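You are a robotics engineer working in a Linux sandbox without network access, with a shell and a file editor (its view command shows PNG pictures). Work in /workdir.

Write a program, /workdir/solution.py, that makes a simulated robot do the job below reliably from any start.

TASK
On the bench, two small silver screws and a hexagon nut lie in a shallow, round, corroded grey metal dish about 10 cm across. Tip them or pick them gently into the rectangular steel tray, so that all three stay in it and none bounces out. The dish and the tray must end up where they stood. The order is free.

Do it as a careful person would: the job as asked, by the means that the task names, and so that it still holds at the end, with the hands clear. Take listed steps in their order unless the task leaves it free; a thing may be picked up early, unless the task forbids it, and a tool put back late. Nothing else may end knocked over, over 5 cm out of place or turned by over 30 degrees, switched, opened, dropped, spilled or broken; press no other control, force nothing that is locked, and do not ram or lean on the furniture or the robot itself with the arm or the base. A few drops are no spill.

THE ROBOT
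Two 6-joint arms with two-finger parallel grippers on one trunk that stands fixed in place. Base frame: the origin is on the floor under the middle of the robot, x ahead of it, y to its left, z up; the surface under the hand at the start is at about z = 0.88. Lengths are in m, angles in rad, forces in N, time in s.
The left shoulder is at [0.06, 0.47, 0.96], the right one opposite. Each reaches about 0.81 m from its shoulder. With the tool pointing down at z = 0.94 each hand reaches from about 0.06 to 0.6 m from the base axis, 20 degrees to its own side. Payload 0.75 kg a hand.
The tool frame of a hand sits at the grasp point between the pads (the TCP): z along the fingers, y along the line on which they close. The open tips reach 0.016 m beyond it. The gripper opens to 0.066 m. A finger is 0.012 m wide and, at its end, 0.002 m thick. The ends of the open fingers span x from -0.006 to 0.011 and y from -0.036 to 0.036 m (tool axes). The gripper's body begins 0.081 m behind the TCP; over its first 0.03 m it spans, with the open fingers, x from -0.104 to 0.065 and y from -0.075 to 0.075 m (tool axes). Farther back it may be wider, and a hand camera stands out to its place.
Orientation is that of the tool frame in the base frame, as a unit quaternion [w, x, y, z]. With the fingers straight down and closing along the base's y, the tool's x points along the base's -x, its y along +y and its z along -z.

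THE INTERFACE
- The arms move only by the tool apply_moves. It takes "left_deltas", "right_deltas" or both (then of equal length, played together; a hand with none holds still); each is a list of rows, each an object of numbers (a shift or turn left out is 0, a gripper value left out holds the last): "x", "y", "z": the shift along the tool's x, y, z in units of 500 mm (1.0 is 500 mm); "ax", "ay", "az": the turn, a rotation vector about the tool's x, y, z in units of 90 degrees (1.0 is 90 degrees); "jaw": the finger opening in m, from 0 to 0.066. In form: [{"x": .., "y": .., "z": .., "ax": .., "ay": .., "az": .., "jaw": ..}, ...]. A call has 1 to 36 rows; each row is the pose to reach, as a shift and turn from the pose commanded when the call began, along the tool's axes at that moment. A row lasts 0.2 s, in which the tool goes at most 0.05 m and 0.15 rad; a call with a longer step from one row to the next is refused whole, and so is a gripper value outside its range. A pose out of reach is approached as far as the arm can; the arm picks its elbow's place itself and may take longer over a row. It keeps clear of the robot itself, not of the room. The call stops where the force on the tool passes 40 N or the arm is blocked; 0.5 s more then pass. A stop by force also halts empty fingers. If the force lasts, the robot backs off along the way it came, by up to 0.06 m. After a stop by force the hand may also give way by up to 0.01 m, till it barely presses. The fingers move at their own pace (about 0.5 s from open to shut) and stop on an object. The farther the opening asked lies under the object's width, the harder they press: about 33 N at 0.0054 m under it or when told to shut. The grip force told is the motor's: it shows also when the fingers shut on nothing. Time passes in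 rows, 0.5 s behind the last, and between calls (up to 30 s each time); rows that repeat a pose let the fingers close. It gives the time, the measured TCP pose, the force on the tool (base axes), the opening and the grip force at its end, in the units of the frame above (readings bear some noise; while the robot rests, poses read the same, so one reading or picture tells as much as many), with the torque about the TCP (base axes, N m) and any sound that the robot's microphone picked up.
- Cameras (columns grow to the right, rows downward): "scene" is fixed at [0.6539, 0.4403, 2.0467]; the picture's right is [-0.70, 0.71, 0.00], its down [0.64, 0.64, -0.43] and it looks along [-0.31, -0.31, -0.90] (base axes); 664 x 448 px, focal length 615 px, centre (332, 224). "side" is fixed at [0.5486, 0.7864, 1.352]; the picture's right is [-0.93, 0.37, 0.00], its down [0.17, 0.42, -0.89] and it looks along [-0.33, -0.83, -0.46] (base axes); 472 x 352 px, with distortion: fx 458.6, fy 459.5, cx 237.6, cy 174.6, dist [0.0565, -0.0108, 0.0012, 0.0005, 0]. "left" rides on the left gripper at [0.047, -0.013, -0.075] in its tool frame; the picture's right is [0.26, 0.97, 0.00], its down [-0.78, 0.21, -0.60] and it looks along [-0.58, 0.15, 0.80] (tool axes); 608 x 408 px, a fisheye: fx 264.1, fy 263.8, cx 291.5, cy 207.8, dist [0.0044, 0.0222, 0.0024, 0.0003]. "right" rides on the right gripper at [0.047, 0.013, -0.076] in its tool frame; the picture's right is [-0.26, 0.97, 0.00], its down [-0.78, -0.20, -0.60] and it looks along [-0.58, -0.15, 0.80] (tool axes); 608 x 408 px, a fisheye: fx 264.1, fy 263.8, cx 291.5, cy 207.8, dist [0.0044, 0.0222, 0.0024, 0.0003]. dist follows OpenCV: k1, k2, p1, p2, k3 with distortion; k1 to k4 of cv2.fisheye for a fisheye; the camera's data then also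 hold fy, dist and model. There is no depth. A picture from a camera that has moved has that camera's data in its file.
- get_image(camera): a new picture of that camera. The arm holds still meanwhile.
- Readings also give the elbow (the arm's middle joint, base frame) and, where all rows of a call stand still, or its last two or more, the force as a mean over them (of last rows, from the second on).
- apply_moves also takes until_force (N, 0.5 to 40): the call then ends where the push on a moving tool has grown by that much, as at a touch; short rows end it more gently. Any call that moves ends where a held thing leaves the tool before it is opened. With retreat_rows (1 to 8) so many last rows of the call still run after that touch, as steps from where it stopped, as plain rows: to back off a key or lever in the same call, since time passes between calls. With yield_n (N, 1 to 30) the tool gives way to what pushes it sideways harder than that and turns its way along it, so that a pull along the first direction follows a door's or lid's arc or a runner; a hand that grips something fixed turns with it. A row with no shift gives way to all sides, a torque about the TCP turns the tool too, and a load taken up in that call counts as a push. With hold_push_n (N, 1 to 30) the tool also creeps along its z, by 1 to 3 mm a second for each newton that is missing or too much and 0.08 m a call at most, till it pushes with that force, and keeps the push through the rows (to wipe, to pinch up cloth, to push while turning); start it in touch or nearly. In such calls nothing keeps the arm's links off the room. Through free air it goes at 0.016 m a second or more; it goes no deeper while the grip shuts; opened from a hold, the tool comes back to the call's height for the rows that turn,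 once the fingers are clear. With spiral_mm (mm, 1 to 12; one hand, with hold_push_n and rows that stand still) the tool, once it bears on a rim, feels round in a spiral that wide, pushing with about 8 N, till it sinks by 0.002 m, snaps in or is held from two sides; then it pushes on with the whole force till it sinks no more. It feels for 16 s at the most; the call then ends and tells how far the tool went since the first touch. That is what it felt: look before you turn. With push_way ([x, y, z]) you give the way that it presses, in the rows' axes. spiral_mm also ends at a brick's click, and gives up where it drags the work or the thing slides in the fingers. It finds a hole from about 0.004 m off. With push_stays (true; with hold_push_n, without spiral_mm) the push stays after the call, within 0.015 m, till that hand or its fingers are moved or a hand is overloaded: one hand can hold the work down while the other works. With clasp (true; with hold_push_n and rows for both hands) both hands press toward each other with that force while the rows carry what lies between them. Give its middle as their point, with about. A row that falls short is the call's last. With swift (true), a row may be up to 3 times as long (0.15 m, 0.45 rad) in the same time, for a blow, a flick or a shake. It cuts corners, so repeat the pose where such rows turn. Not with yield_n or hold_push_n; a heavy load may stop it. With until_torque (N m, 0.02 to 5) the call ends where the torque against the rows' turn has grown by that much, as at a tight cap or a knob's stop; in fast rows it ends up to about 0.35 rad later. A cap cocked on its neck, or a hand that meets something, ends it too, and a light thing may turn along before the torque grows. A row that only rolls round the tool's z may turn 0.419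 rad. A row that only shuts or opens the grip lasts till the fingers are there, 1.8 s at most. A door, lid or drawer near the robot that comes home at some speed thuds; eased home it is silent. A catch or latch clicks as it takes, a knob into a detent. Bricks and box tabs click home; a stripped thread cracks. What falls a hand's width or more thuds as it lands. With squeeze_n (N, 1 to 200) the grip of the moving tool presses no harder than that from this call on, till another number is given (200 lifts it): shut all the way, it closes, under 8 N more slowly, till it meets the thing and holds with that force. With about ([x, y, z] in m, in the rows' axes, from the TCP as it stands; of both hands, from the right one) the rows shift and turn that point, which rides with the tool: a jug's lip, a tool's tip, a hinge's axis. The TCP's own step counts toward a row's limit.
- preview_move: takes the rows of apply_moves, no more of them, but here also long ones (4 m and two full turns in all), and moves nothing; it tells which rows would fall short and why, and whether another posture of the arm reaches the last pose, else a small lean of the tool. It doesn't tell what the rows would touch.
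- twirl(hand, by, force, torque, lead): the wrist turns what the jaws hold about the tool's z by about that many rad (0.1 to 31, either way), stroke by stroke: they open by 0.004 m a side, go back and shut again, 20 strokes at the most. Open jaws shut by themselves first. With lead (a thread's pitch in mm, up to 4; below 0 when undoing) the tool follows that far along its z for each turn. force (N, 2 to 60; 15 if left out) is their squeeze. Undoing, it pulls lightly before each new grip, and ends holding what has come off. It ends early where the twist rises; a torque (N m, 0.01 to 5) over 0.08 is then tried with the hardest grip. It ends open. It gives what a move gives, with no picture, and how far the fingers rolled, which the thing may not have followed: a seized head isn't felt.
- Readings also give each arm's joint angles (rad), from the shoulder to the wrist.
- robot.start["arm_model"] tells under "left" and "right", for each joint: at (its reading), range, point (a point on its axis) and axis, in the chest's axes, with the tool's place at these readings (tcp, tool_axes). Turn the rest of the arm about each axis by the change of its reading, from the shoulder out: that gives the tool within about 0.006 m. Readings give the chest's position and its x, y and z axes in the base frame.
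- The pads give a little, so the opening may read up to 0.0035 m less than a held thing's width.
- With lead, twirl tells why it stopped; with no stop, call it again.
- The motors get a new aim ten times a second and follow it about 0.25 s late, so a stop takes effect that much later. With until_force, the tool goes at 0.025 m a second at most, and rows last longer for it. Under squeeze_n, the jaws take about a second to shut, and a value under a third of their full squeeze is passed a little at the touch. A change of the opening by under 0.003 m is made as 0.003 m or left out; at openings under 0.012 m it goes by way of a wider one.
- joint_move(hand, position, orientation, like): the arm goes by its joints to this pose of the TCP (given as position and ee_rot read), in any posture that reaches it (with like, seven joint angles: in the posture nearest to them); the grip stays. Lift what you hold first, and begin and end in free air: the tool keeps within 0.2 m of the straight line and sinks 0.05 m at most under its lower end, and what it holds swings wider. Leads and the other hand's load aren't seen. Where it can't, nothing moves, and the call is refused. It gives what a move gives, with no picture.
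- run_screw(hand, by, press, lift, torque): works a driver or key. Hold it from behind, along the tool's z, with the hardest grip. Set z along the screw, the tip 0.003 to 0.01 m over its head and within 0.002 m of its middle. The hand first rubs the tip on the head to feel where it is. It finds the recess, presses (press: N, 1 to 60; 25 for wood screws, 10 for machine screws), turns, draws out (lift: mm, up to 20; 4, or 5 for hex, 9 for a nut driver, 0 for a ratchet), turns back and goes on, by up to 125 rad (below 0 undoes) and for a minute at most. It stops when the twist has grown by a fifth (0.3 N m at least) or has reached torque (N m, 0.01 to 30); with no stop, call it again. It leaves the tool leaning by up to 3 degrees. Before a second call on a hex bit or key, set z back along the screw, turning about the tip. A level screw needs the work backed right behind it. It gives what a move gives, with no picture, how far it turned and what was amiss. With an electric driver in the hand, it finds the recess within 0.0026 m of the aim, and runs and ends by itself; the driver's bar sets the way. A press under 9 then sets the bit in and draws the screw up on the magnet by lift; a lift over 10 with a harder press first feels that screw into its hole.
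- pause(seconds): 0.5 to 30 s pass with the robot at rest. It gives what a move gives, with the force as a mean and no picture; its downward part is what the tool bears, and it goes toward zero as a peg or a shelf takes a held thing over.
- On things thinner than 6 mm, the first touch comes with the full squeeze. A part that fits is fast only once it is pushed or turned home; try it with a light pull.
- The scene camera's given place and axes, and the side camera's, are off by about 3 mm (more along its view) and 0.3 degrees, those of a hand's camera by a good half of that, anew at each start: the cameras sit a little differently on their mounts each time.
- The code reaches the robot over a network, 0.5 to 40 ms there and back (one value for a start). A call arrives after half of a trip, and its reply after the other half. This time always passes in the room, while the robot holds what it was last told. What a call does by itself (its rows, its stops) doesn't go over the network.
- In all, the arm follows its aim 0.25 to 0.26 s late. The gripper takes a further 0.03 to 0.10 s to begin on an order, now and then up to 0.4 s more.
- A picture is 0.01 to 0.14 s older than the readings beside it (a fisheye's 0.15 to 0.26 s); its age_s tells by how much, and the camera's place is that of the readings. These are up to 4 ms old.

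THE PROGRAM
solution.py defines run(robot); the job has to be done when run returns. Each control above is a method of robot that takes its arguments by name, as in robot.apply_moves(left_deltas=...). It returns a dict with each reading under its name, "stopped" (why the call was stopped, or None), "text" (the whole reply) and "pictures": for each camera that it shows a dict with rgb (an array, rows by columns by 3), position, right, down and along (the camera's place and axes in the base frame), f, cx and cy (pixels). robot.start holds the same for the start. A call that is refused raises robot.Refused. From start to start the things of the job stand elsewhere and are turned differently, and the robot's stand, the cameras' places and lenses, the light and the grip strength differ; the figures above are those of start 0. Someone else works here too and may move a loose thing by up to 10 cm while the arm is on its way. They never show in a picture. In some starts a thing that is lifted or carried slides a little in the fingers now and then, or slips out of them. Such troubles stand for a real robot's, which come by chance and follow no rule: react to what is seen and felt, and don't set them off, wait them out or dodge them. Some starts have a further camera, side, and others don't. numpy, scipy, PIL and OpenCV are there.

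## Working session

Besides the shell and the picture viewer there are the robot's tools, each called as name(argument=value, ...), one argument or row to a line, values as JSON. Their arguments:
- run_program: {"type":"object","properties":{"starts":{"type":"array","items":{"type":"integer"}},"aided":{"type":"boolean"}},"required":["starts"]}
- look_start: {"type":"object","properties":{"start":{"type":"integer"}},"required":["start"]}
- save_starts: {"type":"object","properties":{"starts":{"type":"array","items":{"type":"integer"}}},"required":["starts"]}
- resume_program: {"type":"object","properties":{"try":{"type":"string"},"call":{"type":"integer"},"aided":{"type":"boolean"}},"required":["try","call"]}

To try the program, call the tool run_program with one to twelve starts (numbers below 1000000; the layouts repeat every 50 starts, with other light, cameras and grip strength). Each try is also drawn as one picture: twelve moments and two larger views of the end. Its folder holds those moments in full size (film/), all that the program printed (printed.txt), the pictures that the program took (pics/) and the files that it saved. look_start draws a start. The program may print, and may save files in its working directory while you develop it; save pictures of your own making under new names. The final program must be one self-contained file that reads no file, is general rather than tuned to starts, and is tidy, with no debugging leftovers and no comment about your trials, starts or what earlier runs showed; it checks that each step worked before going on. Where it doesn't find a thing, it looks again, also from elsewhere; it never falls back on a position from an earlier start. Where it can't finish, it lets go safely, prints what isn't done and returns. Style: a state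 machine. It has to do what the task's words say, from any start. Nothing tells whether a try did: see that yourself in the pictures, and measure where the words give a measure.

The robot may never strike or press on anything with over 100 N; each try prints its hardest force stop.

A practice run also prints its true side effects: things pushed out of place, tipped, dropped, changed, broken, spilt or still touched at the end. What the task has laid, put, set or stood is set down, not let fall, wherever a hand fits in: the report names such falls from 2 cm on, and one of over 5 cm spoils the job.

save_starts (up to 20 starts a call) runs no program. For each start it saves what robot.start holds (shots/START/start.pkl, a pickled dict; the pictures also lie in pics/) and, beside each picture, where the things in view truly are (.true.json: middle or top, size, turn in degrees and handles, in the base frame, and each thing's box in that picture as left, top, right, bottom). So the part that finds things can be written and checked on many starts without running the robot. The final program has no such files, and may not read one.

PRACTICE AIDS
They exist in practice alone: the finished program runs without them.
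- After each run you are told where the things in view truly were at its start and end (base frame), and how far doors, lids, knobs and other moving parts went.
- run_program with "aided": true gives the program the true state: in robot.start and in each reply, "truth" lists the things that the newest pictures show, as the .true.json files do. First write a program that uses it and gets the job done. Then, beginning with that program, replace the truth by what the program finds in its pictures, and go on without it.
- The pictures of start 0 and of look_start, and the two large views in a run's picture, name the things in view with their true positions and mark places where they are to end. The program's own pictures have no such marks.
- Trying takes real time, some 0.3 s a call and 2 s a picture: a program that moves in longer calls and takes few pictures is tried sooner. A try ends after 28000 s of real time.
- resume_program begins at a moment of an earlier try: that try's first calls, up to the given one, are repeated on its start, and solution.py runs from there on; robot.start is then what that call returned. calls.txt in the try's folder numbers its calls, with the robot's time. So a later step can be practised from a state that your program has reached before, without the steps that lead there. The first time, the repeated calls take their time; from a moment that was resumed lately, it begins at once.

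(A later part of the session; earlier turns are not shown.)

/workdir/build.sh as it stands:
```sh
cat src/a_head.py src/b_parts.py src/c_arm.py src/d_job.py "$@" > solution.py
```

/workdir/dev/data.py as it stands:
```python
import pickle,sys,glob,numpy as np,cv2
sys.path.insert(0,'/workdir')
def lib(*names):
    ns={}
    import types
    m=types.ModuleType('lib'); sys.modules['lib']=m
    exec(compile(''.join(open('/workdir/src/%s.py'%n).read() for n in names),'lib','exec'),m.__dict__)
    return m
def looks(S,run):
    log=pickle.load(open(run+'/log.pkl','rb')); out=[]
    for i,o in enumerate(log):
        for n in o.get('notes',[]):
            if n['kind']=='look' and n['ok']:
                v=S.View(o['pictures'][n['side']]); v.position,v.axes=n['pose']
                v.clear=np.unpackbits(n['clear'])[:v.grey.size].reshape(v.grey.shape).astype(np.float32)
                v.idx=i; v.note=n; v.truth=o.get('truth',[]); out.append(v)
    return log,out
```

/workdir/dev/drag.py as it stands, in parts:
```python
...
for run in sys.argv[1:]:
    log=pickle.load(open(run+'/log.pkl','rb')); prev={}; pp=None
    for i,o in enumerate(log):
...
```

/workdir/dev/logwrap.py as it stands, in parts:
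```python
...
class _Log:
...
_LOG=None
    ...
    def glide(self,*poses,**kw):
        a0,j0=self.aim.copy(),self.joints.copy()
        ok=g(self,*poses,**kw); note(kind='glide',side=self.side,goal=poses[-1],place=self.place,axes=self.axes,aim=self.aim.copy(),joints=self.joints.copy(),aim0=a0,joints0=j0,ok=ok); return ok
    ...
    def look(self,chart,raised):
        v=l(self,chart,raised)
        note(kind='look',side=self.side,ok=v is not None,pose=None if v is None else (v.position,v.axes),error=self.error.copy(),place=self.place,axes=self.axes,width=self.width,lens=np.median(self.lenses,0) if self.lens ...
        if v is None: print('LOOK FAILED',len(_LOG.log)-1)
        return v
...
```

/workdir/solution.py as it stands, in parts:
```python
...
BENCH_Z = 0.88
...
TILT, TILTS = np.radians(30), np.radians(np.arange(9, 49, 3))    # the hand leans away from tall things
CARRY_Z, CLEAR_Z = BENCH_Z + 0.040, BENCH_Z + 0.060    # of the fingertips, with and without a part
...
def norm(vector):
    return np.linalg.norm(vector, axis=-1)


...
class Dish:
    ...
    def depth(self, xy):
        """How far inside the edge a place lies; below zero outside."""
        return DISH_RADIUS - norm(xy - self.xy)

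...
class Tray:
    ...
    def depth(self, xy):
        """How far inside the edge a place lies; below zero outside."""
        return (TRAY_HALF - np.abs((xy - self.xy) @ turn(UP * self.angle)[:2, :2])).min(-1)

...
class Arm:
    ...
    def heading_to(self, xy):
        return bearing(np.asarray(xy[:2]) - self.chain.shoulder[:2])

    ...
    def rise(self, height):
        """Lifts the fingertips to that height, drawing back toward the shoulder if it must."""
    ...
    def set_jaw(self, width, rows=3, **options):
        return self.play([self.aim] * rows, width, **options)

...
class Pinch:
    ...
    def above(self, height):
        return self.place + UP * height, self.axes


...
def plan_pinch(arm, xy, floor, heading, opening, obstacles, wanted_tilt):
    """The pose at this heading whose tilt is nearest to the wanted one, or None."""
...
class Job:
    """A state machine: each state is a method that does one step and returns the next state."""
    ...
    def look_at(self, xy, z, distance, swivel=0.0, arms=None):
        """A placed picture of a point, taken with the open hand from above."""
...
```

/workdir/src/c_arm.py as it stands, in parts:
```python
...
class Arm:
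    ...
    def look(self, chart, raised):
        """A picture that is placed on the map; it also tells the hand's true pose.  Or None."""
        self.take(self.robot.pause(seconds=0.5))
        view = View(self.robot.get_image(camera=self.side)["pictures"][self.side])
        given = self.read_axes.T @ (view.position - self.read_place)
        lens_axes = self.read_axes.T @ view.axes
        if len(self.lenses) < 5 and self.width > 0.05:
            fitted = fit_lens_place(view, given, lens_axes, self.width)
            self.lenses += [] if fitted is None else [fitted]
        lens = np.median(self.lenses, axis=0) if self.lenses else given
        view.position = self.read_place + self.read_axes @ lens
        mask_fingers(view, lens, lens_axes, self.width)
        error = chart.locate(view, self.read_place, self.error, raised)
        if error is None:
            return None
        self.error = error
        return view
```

```bash
cd /workdir && cat dev/t_parts.py; cat dev/tile.py; ls runs/009_start75/pics | head -40
```

```text
import sys,time; sys.path.insert(0,'/workdir/dev')
from data import *
S=lib('a_head','b_parts')
def cases(pattern,where):
    for run in sorted(glob.glob(pattern)):
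        log,vs=looks(S,run)
        tr={t['name']:np.array(t['centre'][:2]) for o in log[::-1] for t in o.get('truth',[])}
        for k,v in enumerate(vs):
            if v.note['width']<.03: continue
            for t in v.truth: tr[t['name']]=np.array(t['centre'][:2])
            (_,D,_),(_,T,a)=v.note['raised']; D=S.Dish(D); T=S.Tray(T,a)
            near=np.linalg.norm(v.note['place'][:2]-D.xy)<np.linalg.norm(v.note['place'][:2]-T.xy)
            if where=='dish' and not near or where=='tray' and near: continue
            if where=='dish':
                d=S.find_dish(v,S.Grid.around(D.xy,.065,.001)); D=d if d.score>.6 else D
            if where=='tray':
                t=S.find_tray(v,S.Grid.around(T.xy,.11,.0015),T.angle+np.radians([-5,-2.5,0,2.5,5])); T=t if t.score>.7 else T
            off=(T.xy-tr['steel parts tray']) if where=='tray' else D.xy-tr['corroded end plate']
            z={'dish':.896,'tray':.888,'bench':.884}[where]
            parts=[('nut' if 'nut' in t['name'] else 'screw',np.array(t['centre'][:2])+off) for t in v.truth if t['name'] in('loose screw','large nut') and abs(t['centre'][2]-z)<.002]
            yield run,k,v,D,T,parts
def crop(v,p):
    g=S.Grid.around(p.xy,.025,.00025); f,s=v.from_above(g,p.floor+.004,v.rgb.astype(np.float32)); im=np.ascontiguousarray(np.clip(f[...,::-1]*1.1,0,255).astype(np.uint8))
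    for u,c in ((-.011,(0,0,255)),(.011,(0,255,0))): cv2.circle(im,tuple(g.cell(p.xy+u*S.direction(p.angle)).round().astype(int)),2,c,-1)
    im=im[::-1].copy(); cv2.putText(im,'%s %.2f'%(p.kind,p.score),(3,14),0,.5,(0,255,255)); return im
if __name__=='__main__':
    res={};where=sys.argv[2];t0=time.time();n=0;items={}
    for run,k,v,D,T,parts in cases(sys.argv[1],where):
        hov='hover' if v.note['width']<.05 else 'look'; n+=1
        if where=='bench' and hov=='look' and k%2 and not parts: continue
        mid={'dish':D.xy,'tray':T.xy,'bench':v.note['place'][:2]}[where]
        g=S.Grid.around(mid,{'dish':.068,'tray':.1,'bench':.12}[where],.0007); P=g.places()
        ok={'dish':D.depth(P)>0,'tray':T.depth(P)>.004,'bench':(D.depth(P)<-.004)&(T.depth(P)<-.004)&(P[...,0]<D.xy[0]+.09)&(P[...,0]>D.xy[0]-.16)}[where]
        fl={'dish':.892,'tray':.884,'bench':.88}[where]
        for kind in sys.argv[3:] or ('screw','nut'):
            got=S.find_screws(v,g,fl,ok,[D,T],.15) if kind=='screw' else S.find_nuts(v,g,fl,ok,.15)
            for kk,xy in parts:
                if kk!=kind: continue
                _,s=v.from_above(S.Grid.around(xy,.012,.002),.896)
                m=[p for p in got if np.linalg.norm(p.xy-xy)<.009]; got=[p for p in got if np.linalg.norm(p.xy-xy)>=.009]
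                if s.min()<1: continue
                p=m[0] if m else S.Part(kind,xy,fl,0,0); items.setdefault(kind,[]).append((p.score,crop(v,p)))
                res.setdefault((kind,hov),[]).append([p.score,*(1000*(p.xy-xy))])
            res.setdefault(('false '+kind,hov),[]).append([got[0].score if got else 0,0,0])
            if got: items.setdefault('false '+kind,[]).append((-got[0].score,crop(v,got[0])))
    np.set_printoptions(precision=2,suppress=True,linewidth=170)
    for k in sorted(res):
        a=np.array(res[k]); print(k,len(a),'score',np.percentile(a[:,0],[0,5,50,95,100]),*(('mean',np.nanmean(a[:,1:],0),'sd',np.nanstd(a[:,1:],0)) if 'false' not in k[0] else ()))
    print((time.time()-t0)/n)
    rows=[[i[1] for i in sorted(L,key=lambda i:i[0])[:8]] for _,L in sorted(items.items())]
    cv2.imwrite('/tmp/%s.png'%where,np.vstack([np.hstack(r+[r[0]*0]*(8-len(r))) for r in rows]))
import sys,cv2,numpy as np
out=sys.argv[1]; nc=int(sys.argv[2]); sc=float(sys.argv[3])
ims=[]
for f in sys.argv[4:]:
    im=cv2.imread(f); im=cv2.resize(im,(int(608*sc),int(408*sc)),interpolation=cv2.INTER_CUBIC)
    cv2.putText(im,f.split('/')[-1][:-4],(5,16),0,0.5,(0,255,255),1); ims.append(im)
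while len(ims)%nc: ims.append(ims[0]*0)
cv2.imwrite(out,np.vstack([np.hstack(ims[i:i+nc]) for i in range(0,len(ims),nc)]))
000_left.json
000_left.png
000_right.json
000_right.png
000_scene.json
000_scene.png
000_side.json
000_side.png
004_scene.json
004_scene.png
009_left.json
009_left.png
013_left.json
013_left.png
017_left.json
017_left.png
027_left.json
027_left.png
036_left.json
036_left.png
040_left.json
040_left.png
044_left.json
044_left.png
054_left.json
054_left.png
062_left.json
062_left.png
066_left.json
066_left.png
070_left.json
070_left.png
074_left.json
074_left.png
078_left.json
078_left.png
087_left.json
087_left.png
098_left.json
098_left.png
```

```bash
cd /workdir && cat > dev/show.py <<'E'
"""show.py run out nc scale idx...  : tiles the pictures of those log indices"""
import sys,pickle,cv2,numpy as np
log=pickle.load(open(sys.argv[1]+'/log.pkl','rb')); nc=int(sys.argv[3]); sc=float(sys.argv[4]); ims=[]
for i in map(int,sys.argv[5:]):
    while not log[i].get('call',('',))[0]=='get_image': i-=1
    p=list(log[i]['pictures'].values())[0]; im=cv2.resize(np.asarray(p['rgb'])[...,::-1],(int(608*sc),int(408*sc)),interpolation=cv2.INTER_CUBIC)
    cv2.putText(im,str(i),(5,16),0,0.5,(0,255,255),1); ims.append(im)
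while len(ims)%nc: ims.append(ims[0]*0)
cv2.imwrite(sys.argv[2],np.vstack([np.hstack(ims[i:i+nc]) for i in range(0,len(ims),nc)]))
E
python dev/show.py runs/009_start75 /tmp/a.png 3 1 49 52 55 123 147 331
```

```text
(no output)
```

View /tmp/a.png

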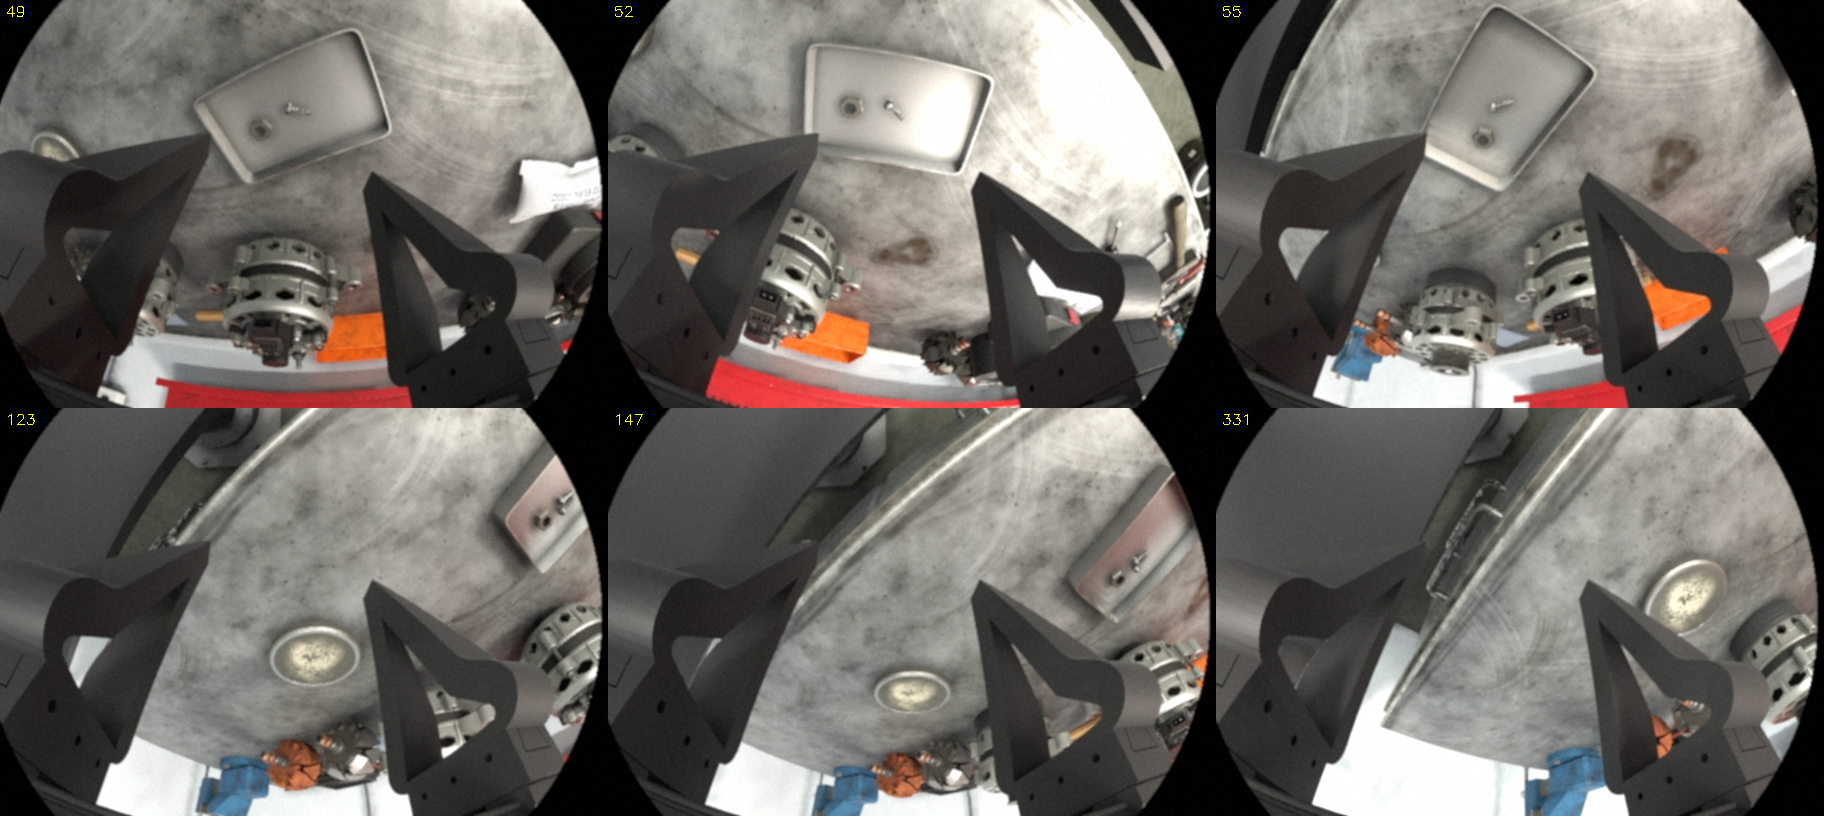

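```bash
cd /workdir && cat > dev/gather.py <<'E'

_rng=np.random.default_rng(int(abs(1e6*np.sum(np.asarray(0.0)))))
def _true(job):
    seen={}
    for o in _LOG.log:
        for t in o.get('truth',[]):
            if t['name']=='corroded end plate': seen['dish']=np.array(t['centre'][:2])
    return job.dish.xy-seen['dish']
_ct=Job.check_tray
def check_tray(self):
    return self.check_dish
Job.check_tray=check_tray
def carry(self):
    global _rng
    if not hasattr(self,'drops'): self.drops=[]; _rng=np.random.default_rng(int(self.tray.xy[0]*1e6))
    arm=self.arm
    for _ in range(200):
        xy=self.dish.xy+_rng.uniform([-.14,-.05],[.04,.3])
        if min(-self.dish.depth(xy),-self.tray.depth(xy))>.014 and all(norm(xy-d)>.05 for d in self.drops):
            r=plan_pinch(arm,xy,BENCH_Z,arm.heading_to(xy)+_rng.uniform(-.8,.8),.034,self.raised,self.grasp.tilt)
            if r: break
    arm.glide(r.above(.04)); arm.set_jaw(.04); self.holding=False; self.drops.append(xy)
    arm.rise(CLEAR_Z)
    return self.gather if len(self.drops)==3 else self.check_dish
Job.carry=carry
def gather(self):
    off=_true(self)
    for d in self.drops:
        v=self.look_at(np.minimum(d,[self.far_edge,9]),BENCH_Z,.21)
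        ts=[np.array(t['centre'][:2])+off for t in _LOG.last.get('truth',[]) if t['name'] in('loose screw','large nut')]
        xy=min(ts,key=lambda t:norm(t-d)) if ts else d
        print('drop',d,'rolled',(1000*norm(xy-d)).round())
        self.look_at(np.minimum(xy+_rng.uniform(-.05,.05,2),[self.far_edge,9]),BENCH_Z,.21,_rng.uniform(-.5,.5))
        self.look_at(np.minimum(xy+_rng.uniform(-.01,.01,2),[self.far_edge,9]),BENCH_Z,.16,_rng.uniform(-.5,.5))
        r=plan_pinch(self.arm,xy,BENCH_Z,self.arm.heading_to(xy)+_rng.uniform(-.5,.5),.034,self.raised,TILT)
        if r:
            self.arm.glide(r.above(.045),r.above(.030),jaw=.034); self.arm.look(self.chart,self.raised)
    return None
Job.gather=gather
E
sh build.sh dev/logwrap.py dev/gather.py && python -c "import ast;ast.parse(open('solution.py').read())"
```

```text
(no output)
```

run_program(
  starts=[81,82,83,84,85,86,87,88,89,100,102,103],
  aided=true,
)

```text
start 81: the program ran to its end; ended at 138 s after 86 calls; force stops 0; side effects: none; picture: runs/010_start81/film.png
truly, at the start (base frame, m): loose screw middle [0.487, -0.003, 0.896], turned -90.0 degrees; steel parts tray middle [0.405, 0.227, 0.891], turned 5.0 degrees; loose screw middle [0.468, -0.057, 0.896], turned 129.0 degrees; large nut middle [0.505, -0.04, 0.896], turned -90.0 degrees; corroded end plate middle [0.48, -0.03, 0.886], turned -90.0 degrees; fitted regulator middle [0.641, 0.25, 1.022], turned -90.0 degrees; regulator screw middle [0.651, 0.226, 1.009], turned -90.0 degrees; regulator screw middle [0.651, 0.273, 1.009], turned -90.0 degrees; upper right drawer middle [0.441, -0.198, 0.736], slid to 0.0 (shut 0.0, open 0.32); shaft nut middle [0.665, 0.03, 1.026], turned -70.0 degrees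; clean alternator middle [0.67, 0.25, 0.956], turned -90.0 degrees; ribbed pulley middle [0.665, 0.03, 1.017], turned -70.0 degrees; upper middle drawer middle [0.441, 0.327, 0.736], slid to 0.0 (shut 0.0, open 0.32); pulley-up alternator middle [0.665, 0.03, 0.956], turned -70.0 degrees; bright rotor middle [0.663, -0.11, 0.929], turned -90.0 degrees; rusty rotor middle [0.663, -0.23, 0.929], turned -90.0 degrees
truly, at the end (base frame, m): loose screw middle [0.394, 0.055, 0.884], turned -91.0 degrees; steel parts tray middle [0.405, 0.227, 0.891], turned 5.0 degrees; loose screw middle [0.37, -0.008, 0.884], turned 97.0 degrees; large nut middle [0.461, 0.042, 0.891], turned 16.0 degrees
truly, parts that move: upper right drawer slides from 0 (shut) to 320 (open) mm: 0 at the start, 0 to 0 on the way, 0 at the end; upper middle drawer slides from 0 (shut) to 320 (open) mm: 0 at the start, 0 to 0 on the way, 0 at the end; lower right drawer slides from 0 (shut) to 320 (open) mm: 0 at the start, 0 to 0 on the way, 0 at the end
Not done: not seen in the tray: screw, screw, nut.

start 82: the program ran to its end; ended at 137 s after 86 calls; force stops 0; side effects: none; picture: runs/010_start82/film.png
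truly, at the start (base frame, m): loose screw middle [0.437, -0.003, 0.896], turned -90.0 degrees; steel parts tray middle [0.381, 0.196, 0.891], turned -56.0 degrees; loose screw middle [0.418, -0.057, 0.896], turned 129.0 degrees; large nut middle [0.455, -0.04, 0.896], turned -90.0 degrees; corroded end plate middle [0.43, -0.03, 0.886], turned -90.0 degrees; fitted regulator middle [0.591, 0.25, 1.022], turned -90.0 degrees; regulator screw middle [0.601, 0.273, 1.009], turned -90.0 degrees; shaft nut middle [0.615, 0.03, 1.026], turned -70.0 degrees; ribbed pulley middle [0.615, 0.03, 1.017], turned -70.0 degrees; clean alternator middle [0.62, 0.25, 0.956], turned -90.0 degrees; pulley-up alternator middle [0.615, 0.03, 0.956], turned -70.0 degrees; upper right drawer middle [0.391, -0.198, 0.736], slid to 0.0 (shut 0.0, open 0.32); bright rotor middle [0.613, -0.11, 0.929], turned -90.0 degrees; upper middle drawer middle [0.391, 0.327, 0.736], slid to 0.0 (shut 0.0, open 0.32); rusty rotor middle [0.613, -0.23, 0.929], turned -90.0 degrees
truly, at the end (base frame, m): loose screw middle [0.42, 0.114, 0.884], turned -49.0 degrees; steel parts tray middle [0.381, 0.196, 0.891], turned -56.0 degrees; loose screw middle [0.307, 0.278, 0.884], turned -171.0 degrees; large nut middle [0.369, 0.034, 0.884], turned -58.0 degrees; sealed white parts bag middle [0.508, 0.663, 0.904]; vice handle middle [0.66, -0.616, 0.942], turned to 2160.0 degrees (shut 0.0, open 6480.0); vice jaw middle [0.66, -0.528, 0.958], slid to 0.03 (shut 0.0, open 0.09)
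truly, parts that move: upper right drawer slides from 0 (shut) to 320 (open) mm: 0 at the start, 0 to 0 on the way, 0 at the end; upper middle drawer slides from 0 (shut) to 320 (open) mm: 0 at the start, 0 to 0 on the way, 0 at the end; vice handle turns from 0 (shut) to 6480 (open) degrees: 2160 at the start, 2160 to 2160 on the way, 2160 at the end; vice jaw slides from 0 (shut) to 90 (open) mm: 30 at the start, 30 to 30 on the way, 30 at the end; red case latch turns from 0 (shut) to 80 (open) degrees: 0 at the start, 0 to 0 on the way, 0 at the end; lower right drawer slides from 0 (shut) to 320 (open) mm: 0 at the start, 0 to 0 on the way, 0 at the end; lower middle drawer slides from 0 (shut) to 320 (open) mm: 0 at the start, 0 to 0 on the way, 0 at the end
Not done: not seen in the tray: screw, screw, nut.

start 83: the program ran to its end; ended at 138 s after 87 calls; force stops 0; side effects: none; picture: runs/010_start83/film.png
truly, at the start (base frame, m): loose screw middle [0.437, -0.003, 0.896], turned -90.0 degrees; steel parts tray middle [0.396, 0.132, 0.891], turned -33.0 degrees; loose screw middle [0.418, -0.057, 0.896], turned 129.0 degrees; large nut middle [0.455, -0.04, 0.896], turned -90.0 degrees; corroded end plate middle [0.43, -0.03, 0.886], turned -90.0 degrees; bright rotor middle [0.613, -0.11, 0.929], turned -90.0 degrees; rusty rotor middle [0.613, -0.23, 0.929], turned -90.0 degrees; shaft nut middle [0.615, 0.03, 1.026], turned -70.0 degrees; ribbed pulley middle [0.615, 0.03, 1.017], turned -70.0 degrees; fitted regulator middle [0.591, 0.25, 1.022], turned -90.0 degrees; upper right drawer middle [0.391, -0.198, 0.736], slid to 0.0 (shut 0.0, open 0.32); pulley-up alternator middle [0.615, 0.03, 0.956], turned -70.0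 degrees; clean alternator middle [0.62, 0.25, 0.956], turned -90.0 degrees; upper middle drawer middle [0.391, 0.327, 0.736], slid to 0.0 (shut 0.0, open 0.32)
truly, at the end (base frame, m): loose screw middle [0.353, 0.06, 0.884], turned 132.0 degrees; steel parts tray middle [0.456, 0.137, 0.891], turned -33.0 degrees; loose screw middle [0.402, 0.029, 0.884], turned 5.0 degrees; large nut middle [0.358, -0.061, 0.884], turned -24.0 degrees; black screwdriver middle [0.413, 0.694, 0.892], turned -35.0 degrees; sealed white parts bag middle [0.508, 0.663, 0.904]; T-handle wrench middle [0.389, 0.837, 0.887], turned -90.0 degrees; cross-peen hammer middle [0.31, 0.865, 0.894], turned -102.0 degrees; vice handle middle [0.66, -0.615, 0.942], turned to 2160.0 degrees (shut 0.0, open 6480.0); vice jaw middle [0.66, -0.528, 0.958], slid to 0.03 (shut 0.0, open 0.09)
truly, parts that move: upper right drawer slides from 0 (shut) to 320 (open) mm: 0 at the start, 0 to 0 on the way, 0 at the end; upper middle drawer slides from 0 (shut) to 320 (open) mm: 0 at the start, 0 to 0 on the way, 0 at the end; vice handle turns from 0 (shut) to 6480 (open) degrees: 2160 at the start, 2160 to 2160 on the way, 2160 at the end; vice jaw slides from 0 (shut) to 90 (open) mm: 30 at the start, 30 to 30 on the way, 30 at the end
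STOP 30 apply_moves stopped in row 8 (left hand): the held thing left the tool; the commanded pose is now the measured one
Not done: not seen in the tray: screw, screw, nut.

start 84: the program ran to its end; ended at 140 s after 89 calls; force stops 0; side effects: none; picture: runs/010_start84/film.png
truly, at the start (base frame, m): loose screw middle [0.487, -0.003, 0.896], turned -90.0 degrees; steel parts tray middle [0.409, 0.254, 0.891], turned 157.0 degrees; loose screw middle [0.468, -0.057, 0.896], turned 129.0 degrees; large nut middle [0.505, -0.04, 0.896], turned -90.0 degrees; corroded end plate middle [0.48, -0.03, 0.886], turned -90.0 degrees; fitted regulator middle [0.641, 0.25, 1.022], turned -90.0 degrees; regulator screw middle [0.651, 0.226, 1.009], turned -90.0 degrees; regulator screw middle [0.651, 0.273, 1.009], turned -90.0 degrees; shaft nut middle [0.665, 0.03, 1.026], turned -70.0 degrees; ribbed pulley middle [0.665, 0.03, 1.017], turned -70.0 degrees; clean alternator middle [0.67, 0.25, 0.956], turned -90.0 degrees; upper right drawer middle [0.441, -0.198, 0.736], slid to 0.0 (shut 0.0, open 0.32); upper middle drawer middle [0.441, 0.327, 0.736], slid to 0.0 (shut 0.0, open 0.32); pulley-up alternator middle [0.665, 0.03, 0.956], turned -70.0 degrees; bright rotor middle [0.663, -0.11, 0.929], turned -90.0 degrees; rusty rotor middle [0.663, -0.23, 0.929], turned -90.0 degrees
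truly, at the end (base frame, m): loose screw middle [0.345, 0.159, 0.884], turned -92.0 degrees; steel parts tray middle [0.409, 0.254, 0.891], turned 157.0 degrees; loose screw middle [0.379, -0.01, 0.884], turned 99.0 degrees; large nut middle [0.461, 0.052, 0.884], turned -2.0 degrees; black screwdriver middle [0.464, 0.694, 0.892], turned -35.0 degrees; T-handle wrench middle [0.439, 0.837, 0.887], turned -90.0 degrees; cross-peen hammer middle [0.36, 0.865, 0.894], turned -102.0 degrees
truly, parts that move: upper right drawer slides from 0 (shut) to 320 (open) mm: 0 at the start, 0 to 0 on the way, 0 at the end; upper middle drawer slides from 0 (shut) to 320 (open) mm: 0 at the start, 0 to 0 on the way, 0 at the end; lower right drawer slides from 0 (shut) to 320 (open) mm: 0 at the start, 0 to 0 on the way, 0 at the end; lower middle drawer slides from 0 (shut) to 320 (open) mm: 0 at the start, 0 to 0 on the way, 0 at the end
Not done: not seen in the tray: screw, screw, nut.

start 85: the program ran to its end; ended at 139 s after 86 calls; force stops 0; side effects: none; picture: runs/010_start85/film.png
truly, at the start (base frame, m): loose screw middle [0.437, 0.047, 0.896], turned -90.0 degrees; steel parts tray middle [0.359, 0.268, 0.891], turned -32.0 degrees; loose screw middle [0.418, -0.007, 0.896], turned 129.0 degrees; large nut middle [0.455, 0.01, 0.896], turned -90.0 degrees; fitted regulator middle [0.591, 0.3, 1.022], turned -90.0 degrees; corroded end plate middle [0.43, 0.02, 0.886], turned -90.0 degrees; regulator screw middle [0.601, 0.276, 1.009], turned -90.0 degrees; regulator screw middle [0.601, 0.323, 1.009], turned -90.0 degrees; clean alternator middle [0.62, 0.3, 0.956], turned -90.0 degrees; shaft nut middle [0.615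, 0.08, 1.026], turned -70.0 degrees; ribbed pulley middle [0.615, 0.08, 1.017], turned -70.0 degrees; pulley-up alternator middle [0.615, 0.08, 0.956], turned -70.0 degrees; upper right drawer middle [0.391, -0.148, 0.736], slid to 0.0 (shut 0.0, open 0.32); bright rotor middle [0.613, -0.06, 0.929], turned -90.0 degrees; upper middle drawer middle [0.391, 0.377, 0.736], slid to 0.0 (shut 0.0, open 0.32); rusty rotor middle [0.613, -0.18, 0.929], turned -90.0 degrees
truly, at the end (base frame, m): loose screw middle [0.427, 0.167, 0.884], turned -40.0 degrees; steel parts tray middle [0.359, 0.268, 0.891], turned -32.0 degrees; loose screw middle [0.445, 0.307, 0.884], turned -170.0 degrees; large nut middle [0.306, 0.045, 0.884], turned -88.0 degrees; sealed white parts bag middle [0.508, 0.713, 0.904]; vice handle middle [0.66, -0.566, 0.942], turned to 2160.0 degrees (shut 0.0, open 6480.0)
truly, parts that move: upper right drawer slides from 0 (shut) to 320 (open) mm: 0 at the start, 0 to 0 on the way, 0 at the end; upper middle drawer slides from 0 (shut) to 320 (open) mm: 0 at the start, 0 to 0 on the way, 0 at the end; vice handle turns from 0 (shut) to 6480 (open) degrees: 2160 at the start, 2160 to 2160 on the way, 2160 at the end; red case latch turns from 0 (shut) to 80 (open) degrees: 0 at the start, 0 to 0 on the way, 0 at the end; lower right drawer slides from 0 (shut) to 320 (open) mm: 0 at the start, 0 to 0 on the way, 0 at the end; lower middle drawer slides from 0 (shut) to 320 (open) mm: 0 at the start, 0 to 0 on the way, 0 at the end
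Not done: not seen in the tray: screw, screw, nut.

start 86: the program ran to its end; ended at 138 s after 86 calls; force stops 0; side effects: none; picture: runs/010_start86/film.png
truly, at the start (base frame, m): loose screw middle [0.437, -0.003, 0.896], turned -90.0 degrees; steel parts tray middle [0.349, 0.181, 0.891], turned 29.0 degrees; loose screw middle [0.418, -0.057, 0.896], turned 129.0 degrees; large nut middle [0.455, -0.04, 0.896], turned -90.0 degrees; corroded end plate middle [0.43, -0.03, 0.886], turned -90.0 degrees; fitted regulator middle [0.591, 0.25, 1.022], turned -90.0 degrees; shaft nut middle [0.615, 0.03, 1.026], turned -70.0 degrees; ribbed pulley middle [0.615, 0.03, 1.017], turned -70.0 degrees; upper right drawer middle [0.391, -0.198, 0.736], slid to 0.0 (shut 0.0, open 0.32); bright rotor middle [0.613, -0.11, 0.929], turned -90.0 degrees; pulley-up alternator middle [0.615, 0.03, 0.956], turned -70.0 degrees; rusty rotor middle [0.613, -0.23, 0.929], turned -90.0 degrees; clean alternator middle [0.62, 0.25, 0.956], turned -90.0 degrees
truly, at the end (base frame, m): loose screw middle [0.442, 0.231, 0.884], turned -54.0 degrees; steel parts tray middle [0.332, 0.115, 0.891], turned 30.0 degrees; loose screw middle [0.337, 0.07, 0.888], turned 132.0 degrees; large nut middle [0.367, 0.289, 0.884], turned 67.0 degrees; black screwdriver middle [0.414, 0.694, 0.892], turned -35.0 degrees; sealed white parts bag middle [0.508, 0.663, 0.904]; cross-peen hammer middle [0.31, 0.865, 0.894], turned -102.0 degrees; vice handle middle [0.66, -0.616, 0.942], turned to 2160.0 degrees (shut 0.0, open 6480.0)
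truly, parts that move: upper right drawer slides from 0 (shut) to 320 (open) mm: 0 at the start, 0 to 0 on the way, 0 at the end; vice handle turns from 0 (shut) to 6480 (open) degrees: 2160 at the start, 2160 to 2160 on the way, 2160 at the end; vice jaw slides from 0 (shut) to 90 (open) mm: 30 at the start, 30 to 30 on the way, 30 at the end; red case latch turns from 0 (shut) to 80 (open) degrees: 0 at the start, 0 to 0 on the way, 0 at the end; upper middle drawer slides from 0 (shut) to 320 (open) mm: 0 at the start, 0 to 0 on the way, 0 at the end; lower right drawer slides from 0 (shut) to 320 (open) mm: 0 at the start, 0 to 0 on the way, 0 at the end; lower middle drawer slides from 0 (shut) to 320 (open) mm: 0 at the start, 0 to 0 on the way, 0 at the end
Not done: not seen in the tray: screw, screw, nut.

start 87: the program ran to its end; ended at 136 s after 86 calls; force stops 0; side effects: none; picture: runs/010_start87/film.png
truly, at the start (base frame, m): loose screw middle [0.437, -0.003, 0.896], turned -90.0 degrees; steel parts tray middle [0.298, 0.094, 0.891], turned -98.0 degrees; loose screw middle [0.418, -0.057, 0.896], turned 129.0 degrees; large nut middle [0.455, -0.04, 0.896], turned -90.0 degrees; corroded end plate middle [0.43, -0.03, 0.886], turned -90.0 degrees; fitted regulator middle [0.591, 0.25, 1.022], turned -90.0 degrees; regulator screw middle [0.601, 0.226, 1.009], turned -90.0 degrees; shaft nut middle [0.615, 0.03, 1.026], turned -70.0 degrees; ribbed pulley middle [0.615, 0.03, 1.017], turned -70.0 degrees; regulator screw middle [0.601, 0.273, 1.009], turned -90.0 degrees; bright rotor middle [0.613, -0.11, 0.929], turned -90.0 degrees; upper right drawer middle [0.391, -0.198, 0.736], slid to 0.0 (shut 0.0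, open 0.32); pulley-up alternator middle [0.615, 0.03, 0.956], turned -70.0 degrees; rusty rotor middle [0.613, -0.23, 0.929], turned -90.0 degrees; clean alternator middle [0.62, 0.25, 0.956], turned -90.0 degrees; upper middle drawer middle [0.391, 0.327, 0.736], slid to 0.0 (shut 0.0, open 0.32)
truly, at the end (base frame, m): loose screw middle [0.395, 0.219, 0.884], turned -102.0 degrees; steel parts tray middle [0.319, 0.117, 0.891], turned -99.0 degrees; loose screw middle [0.393, 0.148, 0.884], turned 111.0 degrees; large nut middle [0.45, 0.172, 0.884], turned -63.0 degrees; black screwdriver middle [0.414, 0.694, 0.892], turned -35.0 degrees; sealed white parts bag middle [0.508, 0.663, 0.904]; T-handle wrench middle [0.389, 0.837, 0.887], turned -90.0 degrees; cross-peen hammer middle [0.31, 0.865, 0.894], turned -102.0 degrees; red case latch middle [0.582, 0.824, 0.909], turned to 0.0 degrees (shut 0.0, open 80.0); flat clear wrapper middle [0.544, 0.862, 0.881], its own corners [[0.511, 0.929, 0.881], [0.494, 0.806, 0.88], [0.578, 0.794, 0.881], [0.595, 0.917, 0.881]], 100% lying open; vice handle middle [0.66, -0.616, 0.942], turned to 2160.0 degrees (shut 0.0, open 6480.0); vice jaw middle [0.66, -0.528, 0.958], slid to 0.03 (shut 0.0, open 0.09)
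truly, parts that move: upper right drawer slides from 0 (shut) to 320 (open) mm: 0 at the start, 0 to 0 on the way, 0 at the end; upper middle drawer slides from 0 (shut) to 320 (open) mm: 0 at the start, 0 to 0 on the way, 0 at the end; vice handle turns from 0 (shut) to 6480 (open) degrees: 2160 at the start, 2160 to 2160 on the way, 2160 at the end; vice jaw slides from 0 (shut) to 90 (open) mm: 30 at the start, 30 to 30 on the way, 30 at the end; red case latch turns from 0 (shut) to 80 (open) degrees: 0 at the start, 0 to 0 on the way, 0 at the end; lower middle drawer slides from 0 (shut) to 320 (open) mm: 0 at the start, 0 to 0 on the way, 0 at the end; lower right drawer slides from 0 (shut) to 320 (open) mm: 0 at the start, 0 to 0 on the way, 0 at the end
Not done: not seen in the tray: screw, screw, nut.

start 88: the program ran to its end; ended at 137 s after 86 calls; force stops 0; side effects: none; picture: runs/010_start88/film.png
truly, at the start (base frame, m): loose screw middle [0.437, 0.047, 0.896], turned -90.0 degrees; steel parts tray middle [0.412, 0.288, 0.891], turned 127.0 degrees; loose screw middle [0.418, -0.007, 0.896], turned 129.0 degrees; large nut middle [0.455, 0.01, 0.896], turned -90.0 degrees; corroded end plate middle [0.43, 0.02, 0.886], turned -90.0 degrees; fitted regulator middle [0.591, 0.3, 1.022], turned -90.0 degrees; regulator screw middle [0.601, 0.276, 1.009], turned -90.0 degrees; clean alternator middle [0.62, 0.3, 0.956], turned -90.0 degrees; shaft nut middle [0.615, 0.08, 1.026], turned -70.0 degrees; ribbed pulley middle [0.615, 0.08, 1.017], turned -70.0 degrees; pulley-up alternator middle [0.615, 0.08, 0.956], turned -70.0 degrees; upper right drawer middle [0.391, -0.148, 0.736], slid to 0.0 (shut 0.0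, open 0.32); bright rotor middle [0.613, -0.06, 0.929], turned -90.0 degrees; upper middle drawer middle [0.391, 0.377, 0.736], slid to 0.0 (shut 0.0, open 0.32); rusty rotor middle [0.613, -0.18, 0.929], turned -90.0 degrees
truly, at the end (base frame, m): loose screw middle [0.295, 0.208, 0.884], turned -87.0 degrees; steel parts tray middle [0.453, 0.221, 0.891], turned 127.0 degrees; loose screw middle [0.344, 0.03, 0.884], turned 77.0 degrees; large nut middle [0.401, 0.107, 0.884], turned -5.0 degrees; black screwdriver middle [0.414, 0.744, 0.892], turned -35.0 degrees; sealed white parts bag middle [0.508, 0.713, 0.904]; cross-peen hammer middle [0.31, 0.915, 0.894], turned -102.0 degrees
truly, parts that move: upper right drawer slides from 0 (shut) to 320 (open) mm: 0 at the start, 0 to 0 on the way, 0 at the end; upper middle drawer slides from 0 (shut) to 320 (open) mm: 0 at the start, 0 to 0 on the way, 0 at the end; vice handle turns from 0 (shut) to 6480 (open) degrees: 2160 at the start, 2160 to 2160 on the way, 2160 at the end; lower right drawer slides from 0 (shut) to 320 (open) mm: 0 at the start, 0 to 0 on the way, 0 at the end; lower middle drawer slides from 0 (shut) to 320 (open) mm: 0 at the start, 0 to 0 on the way, 0 at the end
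Not done: not seen in the tray: screw, screw, nut.

start 89: the program ran to its end; ended at 135 s after 86 calls; force stops 0; side effects: none; picture: runs/010_start89/film.png
truly, at the start (base frame, m): loose screw middle [0.437, -0.003, 0.896], turned -90.0 degrees; steel parts tray middle [0.422, 0.241, 0.891], turned -160.0 degrees; loose screw middle [0.418, -0.057, 0.896], turned 129.0 degrees; large nut middle [0.455, -0.04, 0.896], turned -90.0 degrees; corroded end plate middle [0.43, -0.03, 0.886], turned -90.0 degrees; fitted regulator middle [0.591, 0.25, 1.022], turned -90.0 degrees; shaft nut middle [0.615, 0.03, 1.026], turned -70.0 degrees; ribbed pulley middle [0.615, 0.03, 1.017], turned -70.0 degrees; pulley-up alternator middle [0.615, 0.03, 0.956], turned -70.0 degrees; bright rotor middle [0.613, -0.11, 0.929], turned -90.0 degrees; clean alternator middle [0.62, 0.25, 0.956], turned -90.0 degrees; upper right drawer middle [0.391, -0.198, 0.736], slid to 0.0 (shut 0.0, open 0.32); rusty rotor middle [0.613, -0.23, 0.929], turned -90.0 degrees; upper middle drawer middle [0.391, 0.327, 0.736], slid to 0.0 (shut 0.0, open 0.32)
truly, at the end (base frame, m): loose screw middle [0.431, 0.105, 0.884], turned -75.0 degrees; steel parts tray middle [0.463, 0.289, 0.891], turned -159.0 degrees; loose screw middle [0.322, 0.253, 0.884], turned 100.0 degrees; large nut middle [0.29, 0.017, 0.884], turned -83.0 degrees; black screwdriver middle [0.413, 0.694, 0.892], turned -35.0 degrees; sealed white parts bag middle [0.508, 0.663, 0.904]; T-handle wrench middle [0.389, 0.837, 0.887], turned -90.0 degrees; cross-peen hammer middle [0.31, 0.865, 0.894], turned -102.0 degrees; red case latch middle [0.581, 0.824, 0.909], turned to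 0.0 degrees (shut 0.0, open 80.0); flat clear wrapper middle [0.544, 0.862, 0.881], its own corners [[0.511, 0.929, 0.881], [0.494, 0.806, 0.88], [0.578, 0.794, 0.881], [0.595, 0.918, 0.881]], 100% lying open; vice handle middle [0.66, -0.615, 0.942], turned to 2160.0 degrees (shut 0.0, open 6480.0)
truly, parts that move: upper right drawer slides from 0 (shut) to 320 (open) mm: 0 at the start, 0 to 0 on the way, 0 at the end; upper middle drawer slides from 0 (shut) to 320 (open) mm: 0 at the start, 0 to 0 on the way, 0 at the end; vice handle turns from 0 (shut) to 6480 (open) degrees: 2160 at the start, 2160 to 2160 on the way, 2160 at the end; red case latch turns from 0 (shut) to 80 (open) degrees: 0 at the start, 0 to 0 on the way, 0 at the end; lower right drawer slides from 0 (shut) to 320 (open) mm: 0 at the start, 0 to 0 on the way, 0 at the end; lower middle drawer slides from 0 (shut) to 320 (open) mm: 0 at the start, 0 to 0 on the way, 0 at the end
Not done: not seen in the tray: screw, screw, nut.

start 100: the program ran to its end; ended at 140 s after 86 calls; force stops 0; side effects: none; picture: runs/010_start100/film.png
truly, at the start (base frame, m): loose screw middle [0.437, 0.047, 0.896], turned -90.0 degrees; steel parts tray middle [0.395, 0.3, 0.891], turned 157.0 degrees; loose screw middle [0.418, -0.007, 0.896], turned 129.0 degrees; large nut middle [0.455, 0.01, 0.896], turned -90.0 degrees; fitted regulator middle [0.591, 0.3, 1.022], turned -90.0 degrees; corroded end plate middle [0.43, 0.02, 0.886], turned -90.0 degrees; regulator screw middle [0.601, 0.276, 1.009], turned -90.0 degrees; regulator screw middle [0.601, 0.323, 1.009], turned -90.0 degrees; clean alternator middle [0.62, 0.3, 0.956], turned -90.0 degrees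; shaft nut middle [0.615, 0.08, 1.026], turned -70.0 degrees; ribbed pulley middle [0.615, 0.08, 1.017], turned -70.0 degrees; pulley-up alternator middle [0.615, 0.08, 0.956], turned -70.0 degrees; upper right drawer middle [0.391, -0.148, 0.736], slid to 0.0 (shut 0.0, open 0.32); bright rotor middle [0.613, -0.06, 0.929], turned -90.0 degrees; upper middle drawer middle [0.391, 0.377, 0.736], slid to 0.0 (shut 0.0, open 0.32); rusty rotor middle [0.613, -0.18, 0.929], turned -90.0 degrees
truly, at the end (base frame, m): loose screw middle [0.347, 0.03, 0.884], turned -110.0 degrees; steel parts tray middle [0.458, 0.303, 0.891], turned 157.0 degrees; loose screw middle [0.386, 0.122, 0.884], turned 163.0 degrees; large nut middle [0.395, 0.22, 0.884], turned -25.0 degrees
truly, parts that move: upper right drawer slides from 0 (shut) to 320 (open) mm: 0 at the start, 0 to 0 on the way, 0 at the end; upper middle drawer slides from 0 (shut) to 320 (open) mm: 0 at the start, 0 to 0 on the way, 0 at the end; vice handle turns from 0 (shut) to 6480 (open) degrees: 2160 at the start, 2160 to 2160 on the way, 2160 at the end; lower right drawer slides from 0 (shut) to 320 (open) mm: 0 at the start, 0 to 0 on the way, 0 at the end; lower middle drawer slides from 0 (shut) to 320 (open) mm: 0 at the start, 0 to 0 on the way, 0 at the end
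Not done: not seen in the tray: screw, screw, nut.

start 102: the program ran to its end; ended at 140 s after 87 calls; force stops 0; side effects: none; picture: runs/010_start102/film.png
truly, at the start (base frame, m): loose screw middle [0.437, -0.053, 0.896], turned -90.0 degrees; steel parts tray middle [0.411, 0.128, 0.891], turned 57.0 degrees; loose screw middle [0.418, -0.107, 0.896], turned 129.0 degrees; large nut middle [0.455, -0.09, 0.896], turned -90.0 degrees; corroded end plate middle [0.43, -0.08, 0.886], turned -90.0 degrees; fitted regulator middle [0.591, 0.2, 1.022], turned -90.0 degrees; regulator screw middle [0.601, 0.176, 1.009], turned -90.0 degrees; regulator screw middle [0.601, 0.223, 1.009], turned -90.0 degrees; shaft nut middle [0.615, -0.02, 1.026], turned -70.0 degrees; ribbed pulley middle [0.615, -0.02, 1.017], turned -70.0 degrees; clean alternator middle [0.62, 0.2, 0.956], turned -90.0 degrees; pulley-up alternator middle [0.615, -0.02, 0.956], turned -70.0 degrees; bright rotor middle [0.613, -0.16, 0.929], turned -90.0 degrees; upper right drawer middle [0.391, -0.248, 0.736], slid to 0.0 (shut 0.0, open 0.32); upper middle drawer middle [0.391, 0.277, 0.736], slid to 0.0 (shut 0.0, open 0.32); rusty rotor middle [0.613, -0.28, 0.929], turned -90.0 degrees
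truly, at the end (base frame, m): loose screw middle [0.385, 0.218, 0.884], turned -66.0 degrees; steel parts tray middle [0.411, 0.128, 0.891], turned 57.0 degrees; loose screw middle [0.301, -0.017, 0.884], turned 172.0 degrees; large nut middle [0.339, -0.068, 0.884], turned -113.0 degrees; black screwdriver middle [0.413, 0.644, 0.892], turned -35.0 degrees; T-handle wrench middle [0.389, 0.787, 0.887], turned -90.0 degrees; sealed white parts bag middle [0.508, 0.613, 0.904]; cross-peen hammer middle [0.31, 0.815, 0.894], turned -102.0 degrees; red case latch middle [0.581, 0.774, 0.909], turned to 0.0 degrees (shut 0.0, open 80.0); flat clear wrapper middle [0.544, 0.812, 0.881], its own corners [[0.511, 0.879, 0.881], [0.494, 0.756, 0.88], [0.578, 0.744, 0.881], [0.595, 0.868, 0.881]], 100% lying open; stubby screwdriver middle [0.368, 0.98, 0.897], turned -99.0 degrees; vice jaw middle [0.66, -0.578, 0.958], slid to 0.03 (shut 0.0, open 0.09)
truly, parts that move: upper right drawer slides from 0 (shut) to 320 (open) mm: 0 at the start, 0 to 0 on the way, 0 at the end; upper middle drawer slides from 0 (shut) to 320 (open) mm: 0 at the start, 0 to 0 on the way, 0 at the end; vice jaw slides from 0 (shut) to 90 (open) mm: 30 at the start, 30 to 30 on the way, 30 at the end; vice handle turns from 0 (shut) to 6480 (open) degrees: 2160 at the start, 2160 to 2160 on the way, 2160 at the end; red case latch turns from 0 (shut) to 80 (open) degrees: 0 at the start, 0 to 0 on the way, 0 at the end; lower right drawer slides from 0 (shut) to 320 (open) mm: 0 at the start, 0 to 0 on the way, 0 at the end; lower middle drawer slides from 0 (shut) to 320 (open) mm: 0 at the start, 0 to 0 on the way, 0 at the end
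Not done: not seen in the tray: screw, screw, nut.

start 103: the program ran to its end; ended at 140 s after 86 calls; force stops 0; side effects: none; picture: runs/010_start103/film.png
truly, at the start (base frame, m): loose screw middle [0.437, -0.003, 0.896], turned -90.0 degrees; steel parts tray middle [0.428, 0.272, 0.891], turned 85.0 degrees; loose screw middle [0.418, -0.057, 0.896], turned 129.0 degrees; large nut middle [0.455, -0.04, 0.896], turned -90.0 degrees; corroded end plate middle [0.43, -0.03, 0.886], turned -90.0 degrees; fitted regulator middle [0.591, 0.25, 1.022], turned -90.0 degrees; regulator screw middle [0.601, 0.226, 1.009], turned -90.0 degrees; shaft nut middle [0.615, 0.03, 1.026], turned -70.0 degrees; ribbed pulley middle [0.615, 0.03, 1.017], turned -70.0 degrees; regulator screw middle [0.601, 0.273, 1.009], turned -90.0 degrees; bright rotor middle [0.613, -0.11, 0.929], turned -90.0 degrees; upper right drawer middle [0.391, -0.198, 0.736], slid to 0.0 (shut 0.0, open 0.32); pulley-up alternator middle [0.615, 0.03, 0.956], turned -70.0 degrees; clean alternator middle [0.62, 0.25, 0.956], turned -90.0 degrees; rusty rotor middle [0.613, -0.23, 0.929], turned -90.0 degrees; upper middle drawer middle [0.391, 0.327, 0.736], slid to 0.0 (shut 0.0, open 0.32)
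truly, at the end (base frame, m): loose screw middle [0.457, 0.124, 0.884], turned -17.0 degrees; steel parts tray middle [0.428, 0.272, 0.891], turned 85.0 degrees; loose screw middle [0.356, 0.079, 0.884], turned 165.0 degrees; large nut middle [0.331, -0.053, 0.891], turned 15.0 degrees; black screwdriver middle [0.414, 0.694, 0.892], turned -35.0 degrees; T-handle wrench middle [0.389, 0.837, 0.887], turned -90.0 degrees; sealed white parts bag middle [0.508, 0.663, 0.904]; cross-peen hammer middle [0.31, 0.865, 0.894], turned -102.0 degrees; red case latch middle [0.582, 0.824, 0.909], turned to 0.0 degrees (shut 0.0, open 80.0); flat clear wrapper middle [0.544, 0.862, 0.881], its own corners [[0.511, 0.929, 0.881], [0.494, 0.806, 0.88], [0.578, 0.794, 0.881], [0.595, 0.917, 0.881]], 100% lying open; vice handle middle [0.66, -0.616, 0.942], turned to 2160.0 degrees (shut 0.0, open 6480.0); vice jaw middle [0.66, -0.528, 0.958], slid to 0.03 (shut 0.0, open 0.09)
truly, parts that move: upper right drawer slides from 0 (shut) to 320 (open) mm: 0 at the start, 0 to 0 on the way, 0 at the end; upper middle drawer slides from 0 (shut) to 320 (open) mm: 0 at the start, 0 to 0 on the way, 0 at the end; vice handle turns from 0 (shut) to 6480 (open) degrees: 2160 at the start, 2160 to 2160 on the way, 2160 at the end; vice jaw slides from 0 (shut) to 90 (open) mm: 30 at the start, 30 to 30 on the way, 30 at the end; red case latch turns from 0 (shut) to 80 (open) degrees: 0 at the start, 0 to 0 on the way, 0 at the end; lower right drawer slides from 0 (shut) to 320 (open) mm: 0 at the start, 0 to 0 on the way, 0 at the end
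Not done: not seen in the tray: screw, screw, nut.
```

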